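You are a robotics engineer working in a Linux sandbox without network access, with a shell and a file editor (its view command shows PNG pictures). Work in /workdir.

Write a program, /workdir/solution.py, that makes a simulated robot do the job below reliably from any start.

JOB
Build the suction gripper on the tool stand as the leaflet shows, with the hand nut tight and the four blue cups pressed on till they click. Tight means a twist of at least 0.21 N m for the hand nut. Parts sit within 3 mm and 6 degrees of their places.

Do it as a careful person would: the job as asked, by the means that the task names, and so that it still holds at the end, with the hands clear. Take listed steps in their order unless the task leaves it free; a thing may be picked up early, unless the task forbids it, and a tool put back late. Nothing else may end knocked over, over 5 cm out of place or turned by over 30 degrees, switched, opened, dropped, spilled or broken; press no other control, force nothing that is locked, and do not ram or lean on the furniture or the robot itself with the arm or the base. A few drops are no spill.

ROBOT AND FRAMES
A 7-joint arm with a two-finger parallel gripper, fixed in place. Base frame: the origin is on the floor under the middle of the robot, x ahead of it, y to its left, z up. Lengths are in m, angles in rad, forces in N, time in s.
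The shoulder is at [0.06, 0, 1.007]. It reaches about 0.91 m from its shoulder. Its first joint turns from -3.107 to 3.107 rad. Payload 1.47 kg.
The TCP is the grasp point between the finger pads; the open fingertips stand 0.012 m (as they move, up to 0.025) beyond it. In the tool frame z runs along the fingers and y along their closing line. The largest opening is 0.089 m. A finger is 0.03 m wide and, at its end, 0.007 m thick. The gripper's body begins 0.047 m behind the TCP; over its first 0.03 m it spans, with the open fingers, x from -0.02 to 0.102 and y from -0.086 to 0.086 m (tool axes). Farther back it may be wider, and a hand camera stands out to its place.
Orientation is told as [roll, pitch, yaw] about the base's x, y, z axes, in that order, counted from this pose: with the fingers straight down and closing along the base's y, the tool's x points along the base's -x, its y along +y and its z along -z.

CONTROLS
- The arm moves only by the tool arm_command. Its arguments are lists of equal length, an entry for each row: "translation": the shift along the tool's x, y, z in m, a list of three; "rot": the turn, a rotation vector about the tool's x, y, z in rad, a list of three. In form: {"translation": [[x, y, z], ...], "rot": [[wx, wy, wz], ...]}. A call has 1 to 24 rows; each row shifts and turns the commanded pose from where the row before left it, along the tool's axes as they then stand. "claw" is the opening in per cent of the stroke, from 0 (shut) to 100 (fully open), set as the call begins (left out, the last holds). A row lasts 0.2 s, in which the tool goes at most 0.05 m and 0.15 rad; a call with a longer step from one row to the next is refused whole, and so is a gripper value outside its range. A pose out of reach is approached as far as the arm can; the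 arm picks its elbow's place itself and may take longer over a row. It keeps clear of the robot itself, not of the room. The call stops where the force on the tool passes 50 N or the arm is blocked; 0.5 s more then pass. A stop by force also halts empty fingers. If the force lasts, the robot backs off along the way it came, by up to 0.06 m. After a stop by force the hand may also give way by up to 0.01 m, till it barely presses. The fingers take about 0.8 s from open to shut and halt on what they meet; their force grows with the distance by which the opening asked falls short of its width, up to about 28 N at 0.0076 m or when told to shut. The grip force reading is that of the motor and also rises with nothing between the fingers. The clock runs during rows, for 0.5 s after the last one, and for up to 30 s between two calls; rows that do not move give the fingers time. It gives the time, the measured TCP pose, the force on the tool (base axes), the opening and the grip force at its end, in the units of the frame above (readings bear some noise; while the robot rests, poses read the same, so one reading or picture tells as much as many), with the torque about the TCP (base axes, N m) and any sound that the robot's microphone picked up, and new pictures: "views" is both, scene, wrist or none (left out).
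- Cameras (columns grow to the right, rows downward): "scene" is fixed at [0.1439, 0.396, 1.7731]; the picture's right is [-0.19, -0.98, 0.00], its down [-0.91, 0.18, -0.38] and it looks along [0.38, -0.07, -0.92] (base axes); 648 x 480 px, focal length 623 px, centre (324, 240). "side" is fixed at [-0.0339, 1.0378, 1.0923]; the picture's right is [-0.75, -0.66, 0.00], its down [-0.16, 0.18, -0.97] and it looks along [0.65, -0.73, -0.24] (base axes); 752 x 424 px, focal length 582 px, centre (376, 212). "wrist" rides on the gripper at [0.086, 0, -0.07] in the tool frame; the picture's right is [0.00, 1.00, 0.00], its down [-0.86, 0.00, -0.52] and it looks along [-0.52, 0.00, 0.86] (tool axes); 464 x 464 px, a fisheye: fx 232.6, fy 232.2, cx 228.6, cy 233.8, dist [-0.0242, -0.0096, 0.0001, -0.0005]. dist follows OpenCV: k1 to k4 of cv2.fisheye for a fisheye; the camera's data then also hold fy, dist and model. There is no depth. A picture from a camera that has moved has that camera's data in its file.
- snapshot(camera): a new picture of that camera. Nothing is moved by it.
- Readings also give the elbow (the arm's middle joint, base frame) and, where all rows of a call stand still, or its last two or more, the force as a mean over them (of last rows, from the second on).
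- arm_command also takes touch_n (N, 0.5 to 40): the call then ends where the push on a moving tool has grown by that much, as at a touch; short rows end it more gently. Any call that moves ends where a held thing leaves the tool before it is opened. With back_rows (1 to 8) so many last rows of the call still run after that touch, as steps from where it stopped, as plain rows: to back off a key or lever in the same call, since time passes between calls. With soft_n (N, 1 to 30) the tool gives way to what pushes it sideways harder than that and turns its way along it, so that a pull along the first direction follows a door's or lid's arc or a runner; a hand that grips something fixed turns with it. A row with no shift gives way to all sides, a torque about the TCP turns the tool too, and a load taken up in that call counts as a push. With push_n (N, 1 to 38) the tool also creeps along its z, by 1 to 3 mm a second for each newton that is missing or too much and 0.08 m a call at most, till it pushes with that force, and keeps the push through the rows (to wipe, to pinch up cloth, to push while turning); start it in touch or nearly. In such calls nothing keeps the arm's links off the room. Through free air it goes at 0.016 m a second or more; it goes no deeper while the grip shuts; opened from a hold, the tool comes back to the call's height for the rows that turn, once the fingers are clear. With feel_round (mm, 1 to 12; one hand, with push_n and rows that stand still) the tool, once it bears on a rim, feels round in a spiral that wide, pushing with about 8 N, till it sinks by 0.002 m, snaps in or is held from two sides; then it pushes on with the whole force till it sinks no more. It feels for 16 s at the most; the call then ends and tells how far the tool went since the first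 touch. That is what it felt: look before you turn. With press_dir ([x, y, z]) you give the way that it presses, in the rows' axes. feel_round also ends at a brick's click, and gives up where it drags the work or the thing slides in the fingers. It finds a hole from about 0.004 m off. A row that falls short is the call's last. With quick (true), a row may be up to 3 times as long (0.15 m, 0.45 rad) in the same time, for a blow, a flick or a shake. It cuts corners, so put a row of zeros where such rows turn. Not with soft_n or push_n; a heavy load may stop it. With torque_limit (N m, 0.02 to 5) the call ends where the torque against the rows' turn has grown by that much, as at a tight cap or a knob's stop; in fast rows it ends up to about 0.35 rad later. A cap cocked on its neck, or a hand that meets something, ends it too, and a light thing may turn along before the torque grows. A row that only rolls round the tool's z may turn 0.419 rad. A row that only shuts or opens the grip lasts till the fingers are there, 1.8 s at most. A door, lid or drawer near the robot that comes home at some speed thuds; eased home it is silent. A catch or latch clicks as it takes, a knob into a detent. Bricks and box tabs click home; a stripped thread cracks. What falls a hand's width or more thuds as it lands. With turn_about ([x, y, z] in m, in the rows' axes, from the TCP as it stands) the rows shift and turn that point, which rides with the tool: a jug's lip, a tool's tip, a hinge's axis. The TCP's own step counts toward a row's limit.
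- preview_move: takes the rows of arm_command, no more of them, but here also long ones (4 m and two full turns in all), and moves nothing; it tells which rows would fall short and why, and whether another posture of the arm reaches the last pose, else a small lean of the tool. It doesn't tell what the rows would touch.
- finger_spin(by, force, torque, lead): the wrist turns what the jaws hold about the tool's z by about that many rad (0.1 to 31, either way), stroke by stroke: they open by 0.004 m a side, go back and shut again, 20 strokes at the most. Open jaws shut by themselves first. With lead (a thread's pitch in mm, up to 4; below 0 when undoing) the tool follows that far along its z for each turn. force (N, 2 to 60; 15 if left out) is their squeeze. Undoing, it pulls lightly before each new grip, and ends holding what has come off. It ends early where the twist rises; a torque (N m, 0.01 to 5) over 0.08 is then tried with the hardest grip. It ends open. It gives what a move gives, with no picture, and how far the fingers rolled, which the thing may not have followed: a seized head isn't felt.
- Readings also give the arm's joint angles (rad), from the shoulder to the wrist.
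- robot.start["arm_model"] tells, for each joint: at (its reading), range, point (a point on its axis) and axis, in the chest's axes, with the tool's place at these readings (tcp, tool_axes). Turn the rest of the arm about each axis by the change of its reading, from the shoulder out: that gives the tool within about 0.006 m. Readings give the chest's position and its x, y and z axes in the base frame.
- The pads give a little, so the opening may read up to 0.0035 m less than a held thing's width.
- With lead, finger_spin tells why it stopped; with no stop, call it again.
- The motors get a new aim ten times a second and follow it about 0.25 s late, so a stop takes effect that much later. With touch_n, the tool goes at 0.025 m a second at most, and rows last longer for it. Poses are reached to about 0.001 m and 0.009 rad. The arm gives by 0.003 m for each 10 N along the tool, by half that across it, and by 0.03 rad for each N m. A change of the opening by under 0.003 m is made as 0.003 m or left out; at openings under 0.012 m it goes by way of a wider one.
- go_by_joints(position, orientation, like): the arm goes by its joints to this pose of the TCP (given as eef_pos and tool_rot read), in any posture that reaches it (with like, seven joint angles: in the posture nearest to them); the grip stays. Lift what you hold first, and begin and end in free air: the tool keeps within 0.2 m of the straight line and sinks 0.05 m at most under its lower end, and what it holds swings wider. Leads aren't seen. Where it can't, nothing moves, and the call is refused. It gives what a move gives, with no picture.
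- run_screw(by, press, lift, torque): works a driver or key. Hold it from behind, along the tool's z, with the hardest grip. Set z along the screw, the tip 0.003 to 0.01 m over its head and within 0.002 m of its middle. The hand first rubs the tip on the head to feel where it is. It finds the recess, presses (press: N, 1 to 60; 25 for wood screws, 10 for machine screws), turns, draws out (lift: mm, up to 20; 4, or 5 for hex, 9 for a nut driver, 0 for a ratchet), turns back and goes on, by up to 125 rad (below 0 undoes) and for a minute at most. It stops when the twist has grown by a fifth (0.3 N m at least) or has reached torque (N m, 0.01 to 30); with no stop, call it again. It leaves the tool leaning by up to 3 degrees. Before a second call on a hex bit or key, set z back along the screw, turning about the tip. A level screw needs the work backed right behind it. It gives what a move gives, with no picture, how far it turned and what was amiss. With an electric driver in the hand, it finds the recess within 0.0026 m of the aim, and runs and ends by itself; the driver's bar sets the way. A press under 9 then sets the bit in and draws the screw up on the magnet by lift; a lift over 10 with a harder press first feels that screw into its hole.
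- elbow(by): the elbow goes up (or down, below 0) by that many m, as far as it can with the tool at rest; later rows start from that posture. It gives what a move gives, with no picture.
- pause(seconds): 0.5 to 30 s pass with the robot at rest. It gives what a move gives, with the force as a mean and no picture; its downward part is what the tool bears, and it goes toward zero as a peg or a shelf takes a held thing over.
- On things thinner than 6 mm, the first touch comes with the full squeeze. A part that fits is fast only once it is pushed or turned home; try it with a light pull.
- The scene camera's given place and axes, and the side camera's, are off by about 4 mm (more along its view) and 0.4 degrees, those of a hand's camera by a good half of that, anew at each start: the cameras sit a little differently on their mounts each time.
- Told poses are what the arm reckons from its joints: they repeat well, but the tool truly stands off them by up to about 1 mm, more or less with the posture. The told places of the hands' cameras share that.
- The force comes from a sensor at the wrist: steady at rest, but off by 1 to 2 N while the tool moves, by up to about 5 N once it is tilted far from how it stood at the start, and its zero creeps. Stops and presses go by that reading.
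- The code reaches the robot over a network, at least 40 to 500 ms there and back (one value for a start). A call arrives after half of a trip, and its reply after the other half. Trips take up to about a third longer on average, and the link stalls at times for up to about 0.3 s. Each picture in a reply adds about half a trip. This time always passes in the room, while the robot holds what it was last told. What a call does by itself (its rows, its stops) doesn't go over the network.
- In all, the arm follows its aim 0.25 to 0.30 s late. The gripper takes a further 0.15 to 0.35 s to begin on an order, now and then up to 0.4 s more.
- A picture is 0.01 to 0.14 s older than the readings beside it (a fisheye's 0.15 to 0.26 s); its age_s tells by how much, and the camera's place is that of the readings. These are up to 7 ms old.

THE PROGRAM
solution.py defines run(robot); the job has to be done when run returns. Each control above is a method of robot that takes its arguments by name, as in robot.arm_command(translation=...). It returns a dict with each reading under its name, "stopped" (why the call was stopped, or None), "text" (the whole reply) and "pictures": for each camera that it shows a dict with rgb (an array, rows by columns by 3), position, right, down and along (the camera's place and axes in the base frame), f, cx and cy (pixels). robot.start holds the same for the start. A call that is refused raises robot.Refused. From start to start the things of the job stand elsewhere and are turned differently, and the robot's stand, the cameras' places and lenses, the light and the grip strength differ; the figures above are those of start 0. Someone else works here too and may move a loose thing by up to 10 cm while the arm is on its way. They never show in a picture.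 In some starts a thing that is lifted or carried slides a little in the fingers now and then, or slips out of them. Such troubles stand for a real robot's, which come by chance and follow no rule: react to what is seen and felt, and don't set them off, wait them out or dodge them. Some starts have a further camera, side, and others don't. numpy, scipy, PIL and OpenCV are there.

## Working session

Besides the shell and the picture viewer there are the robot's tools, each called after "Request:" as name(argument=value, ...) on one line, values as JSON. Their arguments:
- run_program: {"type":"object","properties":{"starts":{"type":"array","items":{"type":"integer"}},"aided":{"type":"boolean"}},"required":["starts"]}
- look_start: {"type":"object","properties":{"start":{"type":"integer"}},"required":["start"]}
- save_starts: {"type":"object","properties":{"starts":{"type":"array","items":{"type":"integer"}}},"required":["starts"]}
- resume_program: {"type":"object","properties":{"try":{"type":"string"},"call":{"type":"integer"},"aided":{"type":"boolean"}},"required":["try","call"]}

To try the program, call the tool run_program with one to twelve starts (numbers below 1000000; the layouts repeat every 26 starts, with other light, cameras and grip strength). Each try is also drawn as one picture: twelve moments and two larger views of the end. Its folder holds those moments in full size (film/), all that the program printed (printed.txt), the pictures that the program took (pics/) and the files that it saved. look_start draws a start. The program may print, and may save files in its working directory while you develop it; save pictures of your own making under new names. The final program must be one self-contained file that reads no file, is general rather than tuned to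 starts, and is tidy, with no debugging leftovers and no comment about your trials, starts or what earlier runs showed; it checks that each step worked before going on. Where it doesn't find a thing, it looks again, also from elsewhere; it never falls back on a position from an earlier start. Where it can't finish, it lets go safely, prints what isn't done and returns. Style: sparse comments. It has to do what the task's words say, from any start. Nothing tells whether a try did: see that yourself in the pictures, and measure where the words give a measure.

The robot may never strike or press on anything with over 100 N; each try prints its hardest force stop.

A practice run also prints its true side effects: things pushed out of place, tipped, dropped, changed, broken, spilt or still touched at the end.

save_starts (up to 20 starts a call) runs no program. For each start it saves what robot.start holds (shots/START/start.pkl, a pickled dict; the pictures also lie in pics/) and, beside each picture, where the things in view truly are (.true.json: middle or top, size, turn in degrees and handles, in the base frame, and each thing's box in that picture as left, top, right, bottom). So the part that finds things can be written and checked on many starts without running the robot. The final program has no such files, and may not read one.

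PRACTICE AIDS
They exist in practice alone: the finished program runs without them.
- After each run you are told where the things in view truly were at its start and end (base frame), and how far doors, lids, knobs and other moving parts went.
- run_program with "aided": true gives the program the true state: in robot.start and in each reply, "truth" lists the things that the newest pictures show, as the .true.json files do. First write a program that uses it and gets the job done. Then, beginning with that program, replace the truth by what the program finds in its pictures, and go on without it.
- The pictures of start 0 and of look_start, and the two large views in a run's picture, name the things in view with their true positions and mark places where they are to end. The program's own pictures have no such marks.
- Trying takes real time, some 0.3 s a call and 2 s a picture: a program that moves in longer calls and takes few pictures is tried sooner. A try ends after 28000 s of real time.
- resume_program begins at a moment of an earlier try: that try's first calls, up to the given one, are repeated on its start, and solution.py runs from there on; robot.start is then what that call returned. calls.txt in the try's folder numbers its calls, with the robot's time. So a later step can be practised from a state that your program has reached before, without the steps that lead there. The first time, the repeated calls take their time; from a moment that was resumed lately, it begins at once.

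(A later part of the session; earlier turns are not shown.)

Request:
run_program(starts=[402,403,404,417,418,419,420,421,422,423,424,425])

```text
start 402: the program ran to its end; ended at 1066 s after 526 calls; force stops 0; side effects: none; picture: runs/045_start402/film.png
truly, at the start (base frame, m): cross manifold middle [0.389, 0.479, 0.75], turned -1.0 degrees; cross retainer middle [0.69, 0.47, 0.758], turned -90.0 degrees; brass stem middle [0.636, 0.332, 0.769], turned -104.0 degrees; brass stem middle [0.707, 0.298, 0.769], turned 92.0 degrees; brass stem middle [0.591, 0.02, 0.774], turned 95.0 degrees; brass stem middle [0.711, 0.239, 0.769], turned 88.0 degrees; suction cup middle [0.399, 0.346, 0.754], turned 154.0 degrees; suction cup middle [0.705, -0.006, 0.754], turned 14.0 degrees; suction cup middle [0.591, 0.149, 0.759], turned 118.0 degrees; suction cup middle [0.533, 0.34, 0.754], turned 25.0 degrees; hand nut middle [0.558, 0.091, 0.754], turned 111.0 degrees
truly, at the end (base frame, m): cross manifold middle [0.591, 0.3, 0.785], turned -90.0 degrees; cross retainer middle [0.591, 0.301, 0.801], turned -90.0 degrees; brass stem middle [0.591, 0.351, 0.809], turned -100.0 degrees; brass stem middle [0.541, 0.3, 0.809], turned 111.0 degrees; brass stem middle [0.591, 0.251, 0.809], turned 118.0 degrees; brass stem middle [0.641, 0.3, 0.809], turned 96.0 degrees; suction cup middle [0.641, 0.3, 0.845], turned -91.0 degrees; suction cup middle [0.591, 0.351, 0.845], turned 48.0 degrees; suction cup middle [0.541, 0.3, 0.845], turned -122.0 degrees; suction cup middle [0.591, 0.251, 0.845], turned 82.0 degrees; hand nut middle [0.59, 0.3, 0.813], turned 10.0 degrees
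The nut is tightened to 0.39 N m.
Hitch: a part has been moved
The gripper is built.

start 403: the program ran to its end; ended at 1002 s after 488 calls; force stops 0; side effects: none; picture: runs/045_start403/film.png
truly, at the start (base frame, m): cross manifold middle [0.475, 0.167, 0.75], turned 110.0 degrees; cross retainer middle [0.69, 0.17, 0.758], turned -90.0 degrees; brass stem middle [0.451, 0.043, 0.769], turned 152.0 degrees; brass stem middle [0.588, -0.134, 0.774], turned 153.0 degrees; brass stem middle [0.59, -0.194, 0.774], turned -125.0 degrees; brass stem middle [0.379, -0.141, 0.769], turned -69.0 degrees; suction cup middle [0.718, -0.038, 0.754], turned 104.0 degrees; suction cup middle [0.496, 0.017, 0.754], turned -3.0 degrees; suction cup middle [0.53, -0.398, 0.754], turned -93.0 degrees; suction cup middle [0.542, -0.281, 0.759], turned -5.0 degrees; hand nut middle [0.719, 0.023, 0.749], turned -83.0 degrees
truly, at the end (base frame, m): cross manifold middle [0.59, 0.0, 0.785], turned 88.0 degrees; cross retainer middle [0.59, -0.001, 0.801], turned -93.0 degrees; brass stem middle [0.588, -0.05, 0.809], turned 140.0 degrees; brass stem middle [0.593, 0.05, 0.809], turned 172.0 degrees; brass stem middle [0.641, -0.003, 0.809], turned -106.0 degrees; brass stem middle [0.541, 0.002, 0.809], turned -46.0 degrees; suction cup middle [0.593, 0.05, 0.845], turned 112.0 degrees; suction cup middle [0.641, -0.003, 0.845], turned -124.0 degrees; suction cup middle [0.541, 0.002, 0.845], turned -53.0 degrees; suction cup middle [0.588, -0.05, 0.845], turned 20.0 degrees; hand nut middle [0.59, 0.0, 0.813], turned -178.0 degrees
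The nut is tightened to 0.40 N m.
Hitch: a part has been moved
The gripper is built.

start 404: the program ran to its end; ended at 1096 s after 535 calls; force stops 0; side effects: none; picture: runs/045_start404/film.png
truly, at the start (base frame, m): cross manifold middle [0.514, 0.364, 0.75], turned -99.0 degrees; cross retainer middle [0.74, 0.42, 0.758], turned -90.0 degrees; brass stem middle [0.661, -0.046, 0.774], turned 92.0 degrees; brass stem middle [0.727, 0.189, 0.769], turned 97.0 degrees; brass stem middle [0.786, 0.213, 0.769], turned 68.0 degrees; brass stem middle [0.795, 0.09, 0.769], turned 137.0 degrees; suction cup middle [0.418, 0.202, 0.754], turned 110.0 degrees; suction cup middle [0.473, 0.157, 0.754], turned -27.0 degrees; suction cup middle [0.675, -0.153, 0.754], turned 118.0 degrees; suction cup middle [0.7, 0.252, 0.754], turned 173.0 degrees; hand nut middle [0.52, 0.03, 0.749], turned 133.0 degrees
truly, at the end (base frame, m): cross manifold middle [0.64, 0.249, 0.785], turned -179.0 degrees; cross retainer middle [0.641, 0.25, 0.801], turned -89.0 degrees; brass stem middle [0.69, 0.25, 0.809], turned 106.0 degrees; brass stem middle [0.591, 0.249, 0.809], turned 106.0 degrees; brass stem middle [0.641, 0.2, 0.809], turned 91.0 degrees; brass stem middle [0.64, 0.299, 0.809], turned 88.0 degrees; suction cup middle [0.641, 0.2, 0.845], turned -60.0 degrees; suction cup middle [0.591, 0.249, 0.845], turned -23.0 degrees; suction cup middle [0.69, 0.25, 0.845], turned 153.0 degrees; suction cup middle [0.64, 0.299, 0.845], turned -161.0 degrees; hand nut middle [0.64, 0.25, 0.813], turned 124.0 degrees
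The nut is tightened to 0.41 N m.
Hitch: a part has been moved
The gripper is built.

start 417: the program ran to its end; ended at 1057 s after 518 calls; force stops 0; side effects: none; picture: runs/045_start417/film.png
truly, at the start (base frame, m): cross manifold middle [0.538, 0.344, 0.75], turned -91.0 degrees; cross retainer middle [0.69, 0.27, 0.758], turned -90.0 degrees; brass stem middle [0.732, -0.212, 0.769], turned 147.0 degrees; brass stem middle [0.591, 0.232, 0.769], turned -30.0 degrees; brass stem middle [0.699, 0.172, 0.769], turned -31.0 degrees; brass stem middle [0.451, -0.167, 0.769], turned -89.0 degrees; suction cup middle [0.657, 0.04, 0.754], turned 122.0 degrees; suction cup middle [0.406, 0.126, 0.754], turned 108.0 degrees; suction cup middle [0.537, 0.067, 0.754], turned -144.0 degrees; suction cup middle [0.71, 0.109, 0.754], turned -25.0 degrees; hand nut middle [0.723, -0.145, 0.749], turned 9.0 degrees
truly, at the end (base frame, m): cross manifold middle [0.59, 0.1, 0.785], turned -92.0 degrees; cross retainer middle [0.591, 0.1, 0.801], turned -90.0 degrees; brass stem middle [0.541, 0.101, 0.809], turned -157.0 degrees; brass stem middle [0.59, 0.051, 0.809], turned -47.0 degrees; brass stem middle [0.641, 0.099, 0.809], turned -38.0 degrees; brass stem middle [0.592, 0.151, 0.809], turned -49.0 degrees; suction cup middle [0.641, 0.099, 0.845], turned -175.0 degrees; suction cup middle [0.592, 0.151, 0.845], turned 103.0 degrees; suction cup middle [0.541, 0.101, 0.845], turned -158.0 degrees; suction cup middle [0.59, 0.051, 0.845], turned -133.0 degrees; hand nut middle [0.59, 0.1, 0.813], turned 21.0 degrees; leaflet middle [0.868, 0.112, 0.873], turned -91.0 degrees
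The nut is tightened to 0.37 N m.
The gripper is built.

start 418: the program ran to its end; ended at 1072 s after 507 calls; force stops 0; side effects: none; picture: runs/045_start418/film.png
truly, at the start (base frame, m): cross manifold middle [0.41, 0.414, 0.75], turned 21.0 degrees; cross retainer middle [0.74, 0.47, 0.758], turned -90.0 degrees; brass stem middle [0.475, 0.265, 0.769], turned 57.0 degrees; brass stem middle [0.59, 0.244, 0.769], turned -46.0 degrees; brass stem middle [0.615, 0.178, 0.774], turned 92.0 degrees; brass stem middle [0.683, 0.211, 0.769], turned 65.0 degrees; suction cup middle [0.626, 0.405, 0.754], turned 85.0 degrees; suction cup middle [0.503, 0.114, 0.754], turned 25.0 degrees; suction cup middle [0.693, -0.06, 0.754], turned -133.0 degrees; suction cup middle [0.777, 0.191, 0.754], turned 78.0 degrees; hand nut middle [0.716, 0.369, 0.749], turned 92.0 degrees
truly, at the end (base frame, m): cross manifold middle [0.641, 0.3, 0.785], turned 0.0 degrees; cross retainer middle [0.641, 0.301, 0.801], turned -90.0 degrees; brass stem middle [0.641, 0.35, 0.809], turned 55.0 degrees; brass stem middle [0.641, 0.25, 0.809], turned -38.0 degrees; brass stem middle [0.691, 0.3, 0.809], turned 36.0 degrees; brass stem middle [0.591, 0.3, 0.809], turned 178.0 degrees; suction cup middle [0.641, 0.25, 0.845], turned 15.0 degrees; suction cup middle [0.641, 0.35, 0.845], turned 42.0 degrees; suction cup middle [0.691, 0.3, 0.845], turned -101.0 degrees; suction cup middle [0.591, 0.3, 0.845], turned 92.0 degrees; hand nut middle [0.64, 0.3, 0.813], turned -39.0 degrees
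Hitch: the part left the fingers
The nut is tightened to 0.40 N m.
The gripper is built.

start 419: the program ran to its end; ended at 911 s after 451 calls; force stops 0; side effects: none; picture: runs/045_start419/film.png
truly, at the start (base frame, m): cross manifold middle [0.403, 0.051, 0.75], turned -87.0 degrees; cross retainer middle [0.69, 0.27, 0.758], turned -90.0 degrees; brass stem middle [0.674, 0.048, 0.769], turned 122.0 degrees; brass stem middle [0.555, 0.039, 0.769], turned -114.0 degrees; brass stem middle [0.734, 0.061, 0.769], turned 14.0 degrees; brass stem middle [0.439, -0.079, 0.769], turned 113.0 degrees; suction cup middle [0.518, 0.241, 0.754], turned 168.0 degrees; suction cup middle [0.743, -0.22, 0.754], turned 95.0 degrees; suction cup middle [0.55, -0.296, 0.754], turned -58.0 degrees; suction cup middle [0.596, -0.123, 0.759], turned 79.0 degrees; hand nut middle [0.718, -0.106, 0.749], turned 80.0 degrees
truly, at the end (base frame, m): cross manifold middle [0.59, 0.1, 0.785], turned -89.0 degrees; cross retainer middle [0.591, 0.101, 0.801], turned -89.0 degrees; brass stem middle [0.641, 0.101, 0.809], turned 127.0 degrees; brass stem middle [0.541, 0.1, 0.809], turned -71.0 degrees; brass stem middle [0.591, 0.05, 0.809], turned -33.0 degrees; brass stem middle [0.59, 0.15, 0.809], turned 140.0 degrees; suction cup middle [0.541, 0.1, 0.845], turned 153.0 degrees; suction cup middle [0.591, 0.05, 0.845], turned 118.0 degrees; suction cup middle [0.59, 0.15, 0.845], turned -12.0 degrees; suction cup middle [0.641, 0.101, 0.845], turned 79.0 degrees; hand nut middle [0.59, 0.1, 0.813], turned 129.0 degrees; leaflet middle [0.88, 0.03, 0.873], turned -91.0 degrees
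The nut is tightened to 0.38 N m.
The gripper is built.

start 420: the program ran to its end; ended at 1163 s after 552 calls; force stops 0; side effects: none; picture: runs/045_start420/film.png
truly, at the start (base frame, m): cross manifold middle [0.472, 0.499, 0.75], turned -173.0 degrees; cross retainer middle [0.69, 0.47, 0.758], turned -90.0 degrees; brass stem middle [0.75, 0.026, 0.769], turned 0.0 degrees; brass stem middle [0.424, 0.333, 0.769], turned 111.0 degrees; brass stem middle [0.651, 0.323, 0.769], turned -97.0 degrees; brass stem middle [0.738, 0.139, 0.769], turned -39.0 degrees; suction cup middle [0.458, 0.128, 0.754], turned -2.0 degrees; suction cup middle [0.707, 0.236, 0.754], turned -9.0 degrees; suction cup middle [0.508, 0.268, 0.754], turned -178.0 degrees; suction cup middle [0.626, -0.1, 0.754], turned 148.0 degrees; hand nut middle [0.482, -0.046, 0.749], turned 131.0 degrees
truly, at the end (base frame, m): cross manifold middle [0.59, 0.3, 0.785], turned 178.0 degrees; cross retainer middle [0.591, 0.3, 0.801], turned -92.0 degrees; brass stem middle [0.589, 0.25, 0.809], turned 23.0 degrees; brass stem middle [0.64, 0.299, 0.809], turned 99.0 degrees; brass stem middle [0.593, 0.35, 0.809], turned -93.0 degrees; brass stem middle [0.541, 0.302, 0.809], turned -17.0 degrees; suction cup middle [0.541, 0.302, 0.845], turned 22.0 degrees; suction cup middle [0.593, 0.35, 0.845], turned 39.0 degrees; suction cup middle [0.64, 0.299, 0.845], turned 174.0 degrees; suction cup middle [0.589, 0.25, 0.845], turned 82.0 degrees; hand nut middle [0.59, 0.3, 0.813], turned 95.0 degrees
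The nut is tightened to 0.41 N m.
The gripper is built.

start 421: the program ran to its end; ended at 946 s after 499 calls; force stops 0; side effects: none; picture: runs/045_start421/film.png
truly, at the start (base frame, m): cross manifold middle [0.404, 0.593, 0.75], turned 125.0 degrees; cross retainer middle [0.69, 0.52, 0.758], turned -90.0 degrees; brass stem middle [0.387, 0.371, 0.769], turned 150.0 degrees; brass stem middle [0.608, 0.143, 0.774], turned 94.0 degrees; brass stem middle [0.57, 0.425, 0.769], turned 50.0 degrees; brass stem middle [0.719, 0.161, 0.769], turned -176.0 degrees; suction cup middle [0.689, 0.066, 0.754], turned -161.0 degrees; suction cup middle [0.692, 0.304, 0.754], turned -46.0 degrees; suction cup middle [0.568, 0.084, 0.759], turned -22.0 degrees; suction cup middle [0.776, 0.064, 0.754], turned 46.0 degrees; hand nut middle [0.5, 0.418, 0.749], turned 87.0 degrees
truly, at the end (base frame, m): cross manifold middle [0.591, 0.35, 0.785], turned 90.0 degrees; cross retainer middle [0.591, 0.351, 0.801], turned -90.0 degrees; brass stem middle [0.591, 0.401, 0.809], turned 141.0 degrees; brass stem middle [0.591, 0.301, 0.809], turned 132.0 degrees; brass stem middle [0.541, 0.35, 0.809], turned 153.0 degrees; brass stem middle [0.641, 0.351, 0.809], turned -160.0 degrees; suction cup middle [0.591, 0.301, 0.845], turned -126.0 degrees; suction cup middle [0.541, 0.35, 0.845], turned -93.0 degrees; suction cup middle [0.591, 0.401, 0.845], turned -87.0 degrees; suction cup middle [0.641, 0.351, 0.845], turned 69.0 degrees; hand nut middle [0.59, 0.35, 0.813], turned -24.0 degrees
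Hitch: a part has been moved
The nut is tightened to 0.37 N m.
The gripper is built.

start 422: the program ran to its end; ended at 1122 s after 504 calls; force stops 0; side effects: none; picture: runs/045_start422/film.png
truly, at the start (base frame, m): cross manifold middle [0.479, 0.45, 0.75], turned 171.0 degrees; cross retainer middle [0.69, 0.47, 0.758], turned -90.0 degrees; brass stem middle [0.705, 0.06, 0.769], turned -99.0 degrees; brass stem middle [0.7, -0.112, 0.769], turned 158.0 degrees; brass stem middle [0.518, 0.244, 0.769], turned -54.0 degrees; brass stem middle [0.412, 0.206, 0.769], turned -177.0 degrees; suction cup middle [0.721, 0.295, 0.754], turned -25.0 degrees; suction cup middle [0.427, 0.024, 0.754], turned -89.0 degrees; suction cup middle [0.512, 0.31, 0.754], turned 97.0 degrees; suction cup middle [0.451, 0.27, 0.754], turned -71.0 degrees; hand nut middle [0.661, 0.313, 0.749], turned 152.0 degrees
truly, at the end (base frame, m): cross manifold middle [0.591, 0.3, 0.785], turned 90.0 degrees; cross retainer middle [0.59, 0.3, 0.801], turned -90.0 degrees; brass stem middle [0.59, 0.25, 0.809], turned -79.0 degrees; brass stem middle [0.541, 0.299, 0.809], turned -162.0 degrees; brass stem middle [0.641, 0.3, 0.809], turned -54.0 degrees; brass stem middle [0.591, 0.349, 0.809], turned -173.0 degrees; suction cup middle [0.641, 0.3, 0.845], turned -22.0 degrees; suction cup middle [0.59, 0.25, 0.845], turned -68.0 degrees; suction cup middle [0.541, 0.3, 0.845], turned 139.0 degrees; suction cup middle [0.591, 0.349, 0.845], turned -85.0 degrees; hand nut middle [0.59, 0.3, 0.813], turned 117.0 degrees
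The nut is tightened to 0.42 N m.
The gripper is built.

start 423: the program ran to its end; ended at 1150 s after 514 calls; force stops 0; side effects: none; picture: runs/045_start423/film.png
truly, at the start (base frame, m): cross manifold middle [0.456, 0.602, 0.75], turned -67.0 degrees; cross retainer middle [0.69, 0.52, 0.758], turned -90.0 degrees; brass stem middle [0.633, 0.404, 0.769], turned -126.0 degrees; brass stem middle [0.53, 0.411, 0.769], turned -142.0 degrees; brass stem middle [0.462, 0.4, 0.769], turned -19.0 degrees; brass stem middle [0.725, 0.169, 0.748], turned -96.0 degrees; suction cup middle [0.759, 0.364, 0.754], turned 27.0 degrees; suction cup middle [0.65, -0.041, 0.754], turned 72.0 degrees; suction cup middle [0.495, 0.069, 0.759], turned -10.0 degrees; suction cup middle [0.317, 0.31, 0.754], turned 90.0 degrees; hand nut middle [0.647, 0.322, 0.751], turned -111.0 degrees
truly, at the end (base frame, m): cross manifold middle [0.59, 0.35, 0.785], turned -92.0 degrees; cross retainer middle [0.59, 0.349, 0.801], turned -93.0 degrees; brass stem middle [0.54, 0.352, 0.809], turned -92.0 degrees; brass stem middle [0.593, 0.4, 0.809], turned -156.0 degrees; brass stem middle [0.588, 0.3, 0.809], turned -44.0 degrees; brass stem middle [0.641, 0.348, 0.809], turned 165.0 degrees; suction cup middle [0.54, 0.352, 0.845], turned 35.0 degrees; suction cup middle [0.641, 0.348, 0.845], turned 108.0 degrees; suction cup middle [0.588, 0.3, 0.845], turned 11.0 degrees; suction cup middle [0.593, 0.4, 0.845], turned 74.0 degrees; hand nut middle [0.59, 0.35, 0.813], turned -108.0 degrees
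The nut is tightened to 0.39 N m.
The gripper is built.

start 424: the program ran to its end; ended at 936 s after 463 calls; force stops 0; side effects: none; picture: runs/045_start424/film.png
truly, at the start (base frame, m): cross manifold middle [0.398, 0.353, 0.75], turned -107.0 degrees; cross retainer middle [0.69, 0.37, 0.758], turned -90.0 degrees; brass stem middle [0.695, 0.236, 0.769], turned -78.0 degrees; brass stem middle [0.668, 0.142, 0.769], turned -33.0 degrees; brass stem middle [0.556, 0.054, 0.774], turned -149.0 degrees; brass stem middle [0.755, 0.156, 0.769], turned -87.0 degrees; suction cup middle [0.514, 0.231, 0.754], turned -162.0 degrees; suction cup middle [0.727, 0.037, 0.754], turned 98.0 degrees; suction cup middle [0.45, 0.14, 0.754], turned -126.0 degrees; suction cup middle [0.444, 0.015, 0.754], turned 51.0 degrees; hand nut middle [0.72, -0.049, 0.749], turned -97.0 degrees
truly, at the end (base frame, m): cross manifold middle [0.59, 0.2, 0.785], turned 179.0 degrees; cross retainer middle [0.59, 0.2, 0.801], turned -91.0 degrees; brass stem middle [0.592, 0.25, 0.809], turned -73.0 degrees; brass stem middle [0.541, 0.201, 0.809], turned -24.0 degrees; brass stem middle [0.59, 0.15, 0.809], turned -139.0 degrees; brass stem middle [0.641, 0.199, 0.809], turned -126.0 degrees; suction cup middle [0.592, 0.25, 0.845], turned 93.0 degrees; suction cup middle [0.59, 0.15, 0.845], turned 135.0 degrees; suction cup middle [0.541, 0.201, 0.845], turned -111.0 degrees; suction cup middle [0.641, 0.199, 0.845], turned 68.0 degrees; hand nut middle [0.59, 0.2, 0.813], turned -97.0 degrees
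The nut is tightened to 0.41 N m.
The gripper is built.

start 425: the program ran to its end; ended at 844 s after 414 calls; force stops 0; side effects: none; picture: runs/045_start425/film.png
truly, at the start (base frame, m): cross manifold middle [0.486, 0.549, 0.75], turned 68.0 degrees; cross retainer middle [0.69, 0.52, 0.758], turned -90.0 degrees; brass stem middle [0.732, 0.285, 0.769], turned 31.0 degrees; brass stem middle [0.694, 0.405, 0.769], turned -156.0 degrees; brass stem middle [0.487, 0.35, 0.769], turned 176.0 degrees; brass stem middle [0.747, 0.196, 0.769], turned -78.0 degrees; suction cup middle [0.512, 0.425, 0.754], turned -104.0 degrees; suction cup middle [0.685, -0.08, 0.754], turned 43.0 degrees; suction cup middle [0.594, 0.167, 0.759], turned -46.0 degrees; suction cup middle [0.685, 0.277, 0.754], turned -15.0 degrees; hand nut middle [0.71, 0.107, 0.749], turned -58.0 degrees
truly, at the end (base frame, m): cross manifold middle [0.59, 0.35, 0.785], turned 1.0 degrees; cross retainer middle [0.591, 0.35, 0.801], turned -89.0 degrees; brass stem middle [0.591, 0.301, 0.809], turned 51.0 degrees; brass stem middle [0.541, 0.349, 0.809], turned -152.0 degrees; brass stem middle [0.59, 0.4, 0.809], turned -173.0 degrees; brass stem middle [0.641, 0.352, 0.809], turned 16.0 degrees; suction cup middle [0.59, 0.4, 0.845], turned -178.0 degrees; suction cup middle [0.641, 0.352, 0.845], turned 82.0 degrees; suction cup middle [0.591, 0.301, 0.845], turned -10.0 degrees; suction cup middle [0.541, 0.349, 0.845], turned -60.0 degrees; hand nut middle [0.59, 0.35, 0.813], turned -78.0 degrees
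The nut is tightened to 0.53 N m.
The gripper is built.
```

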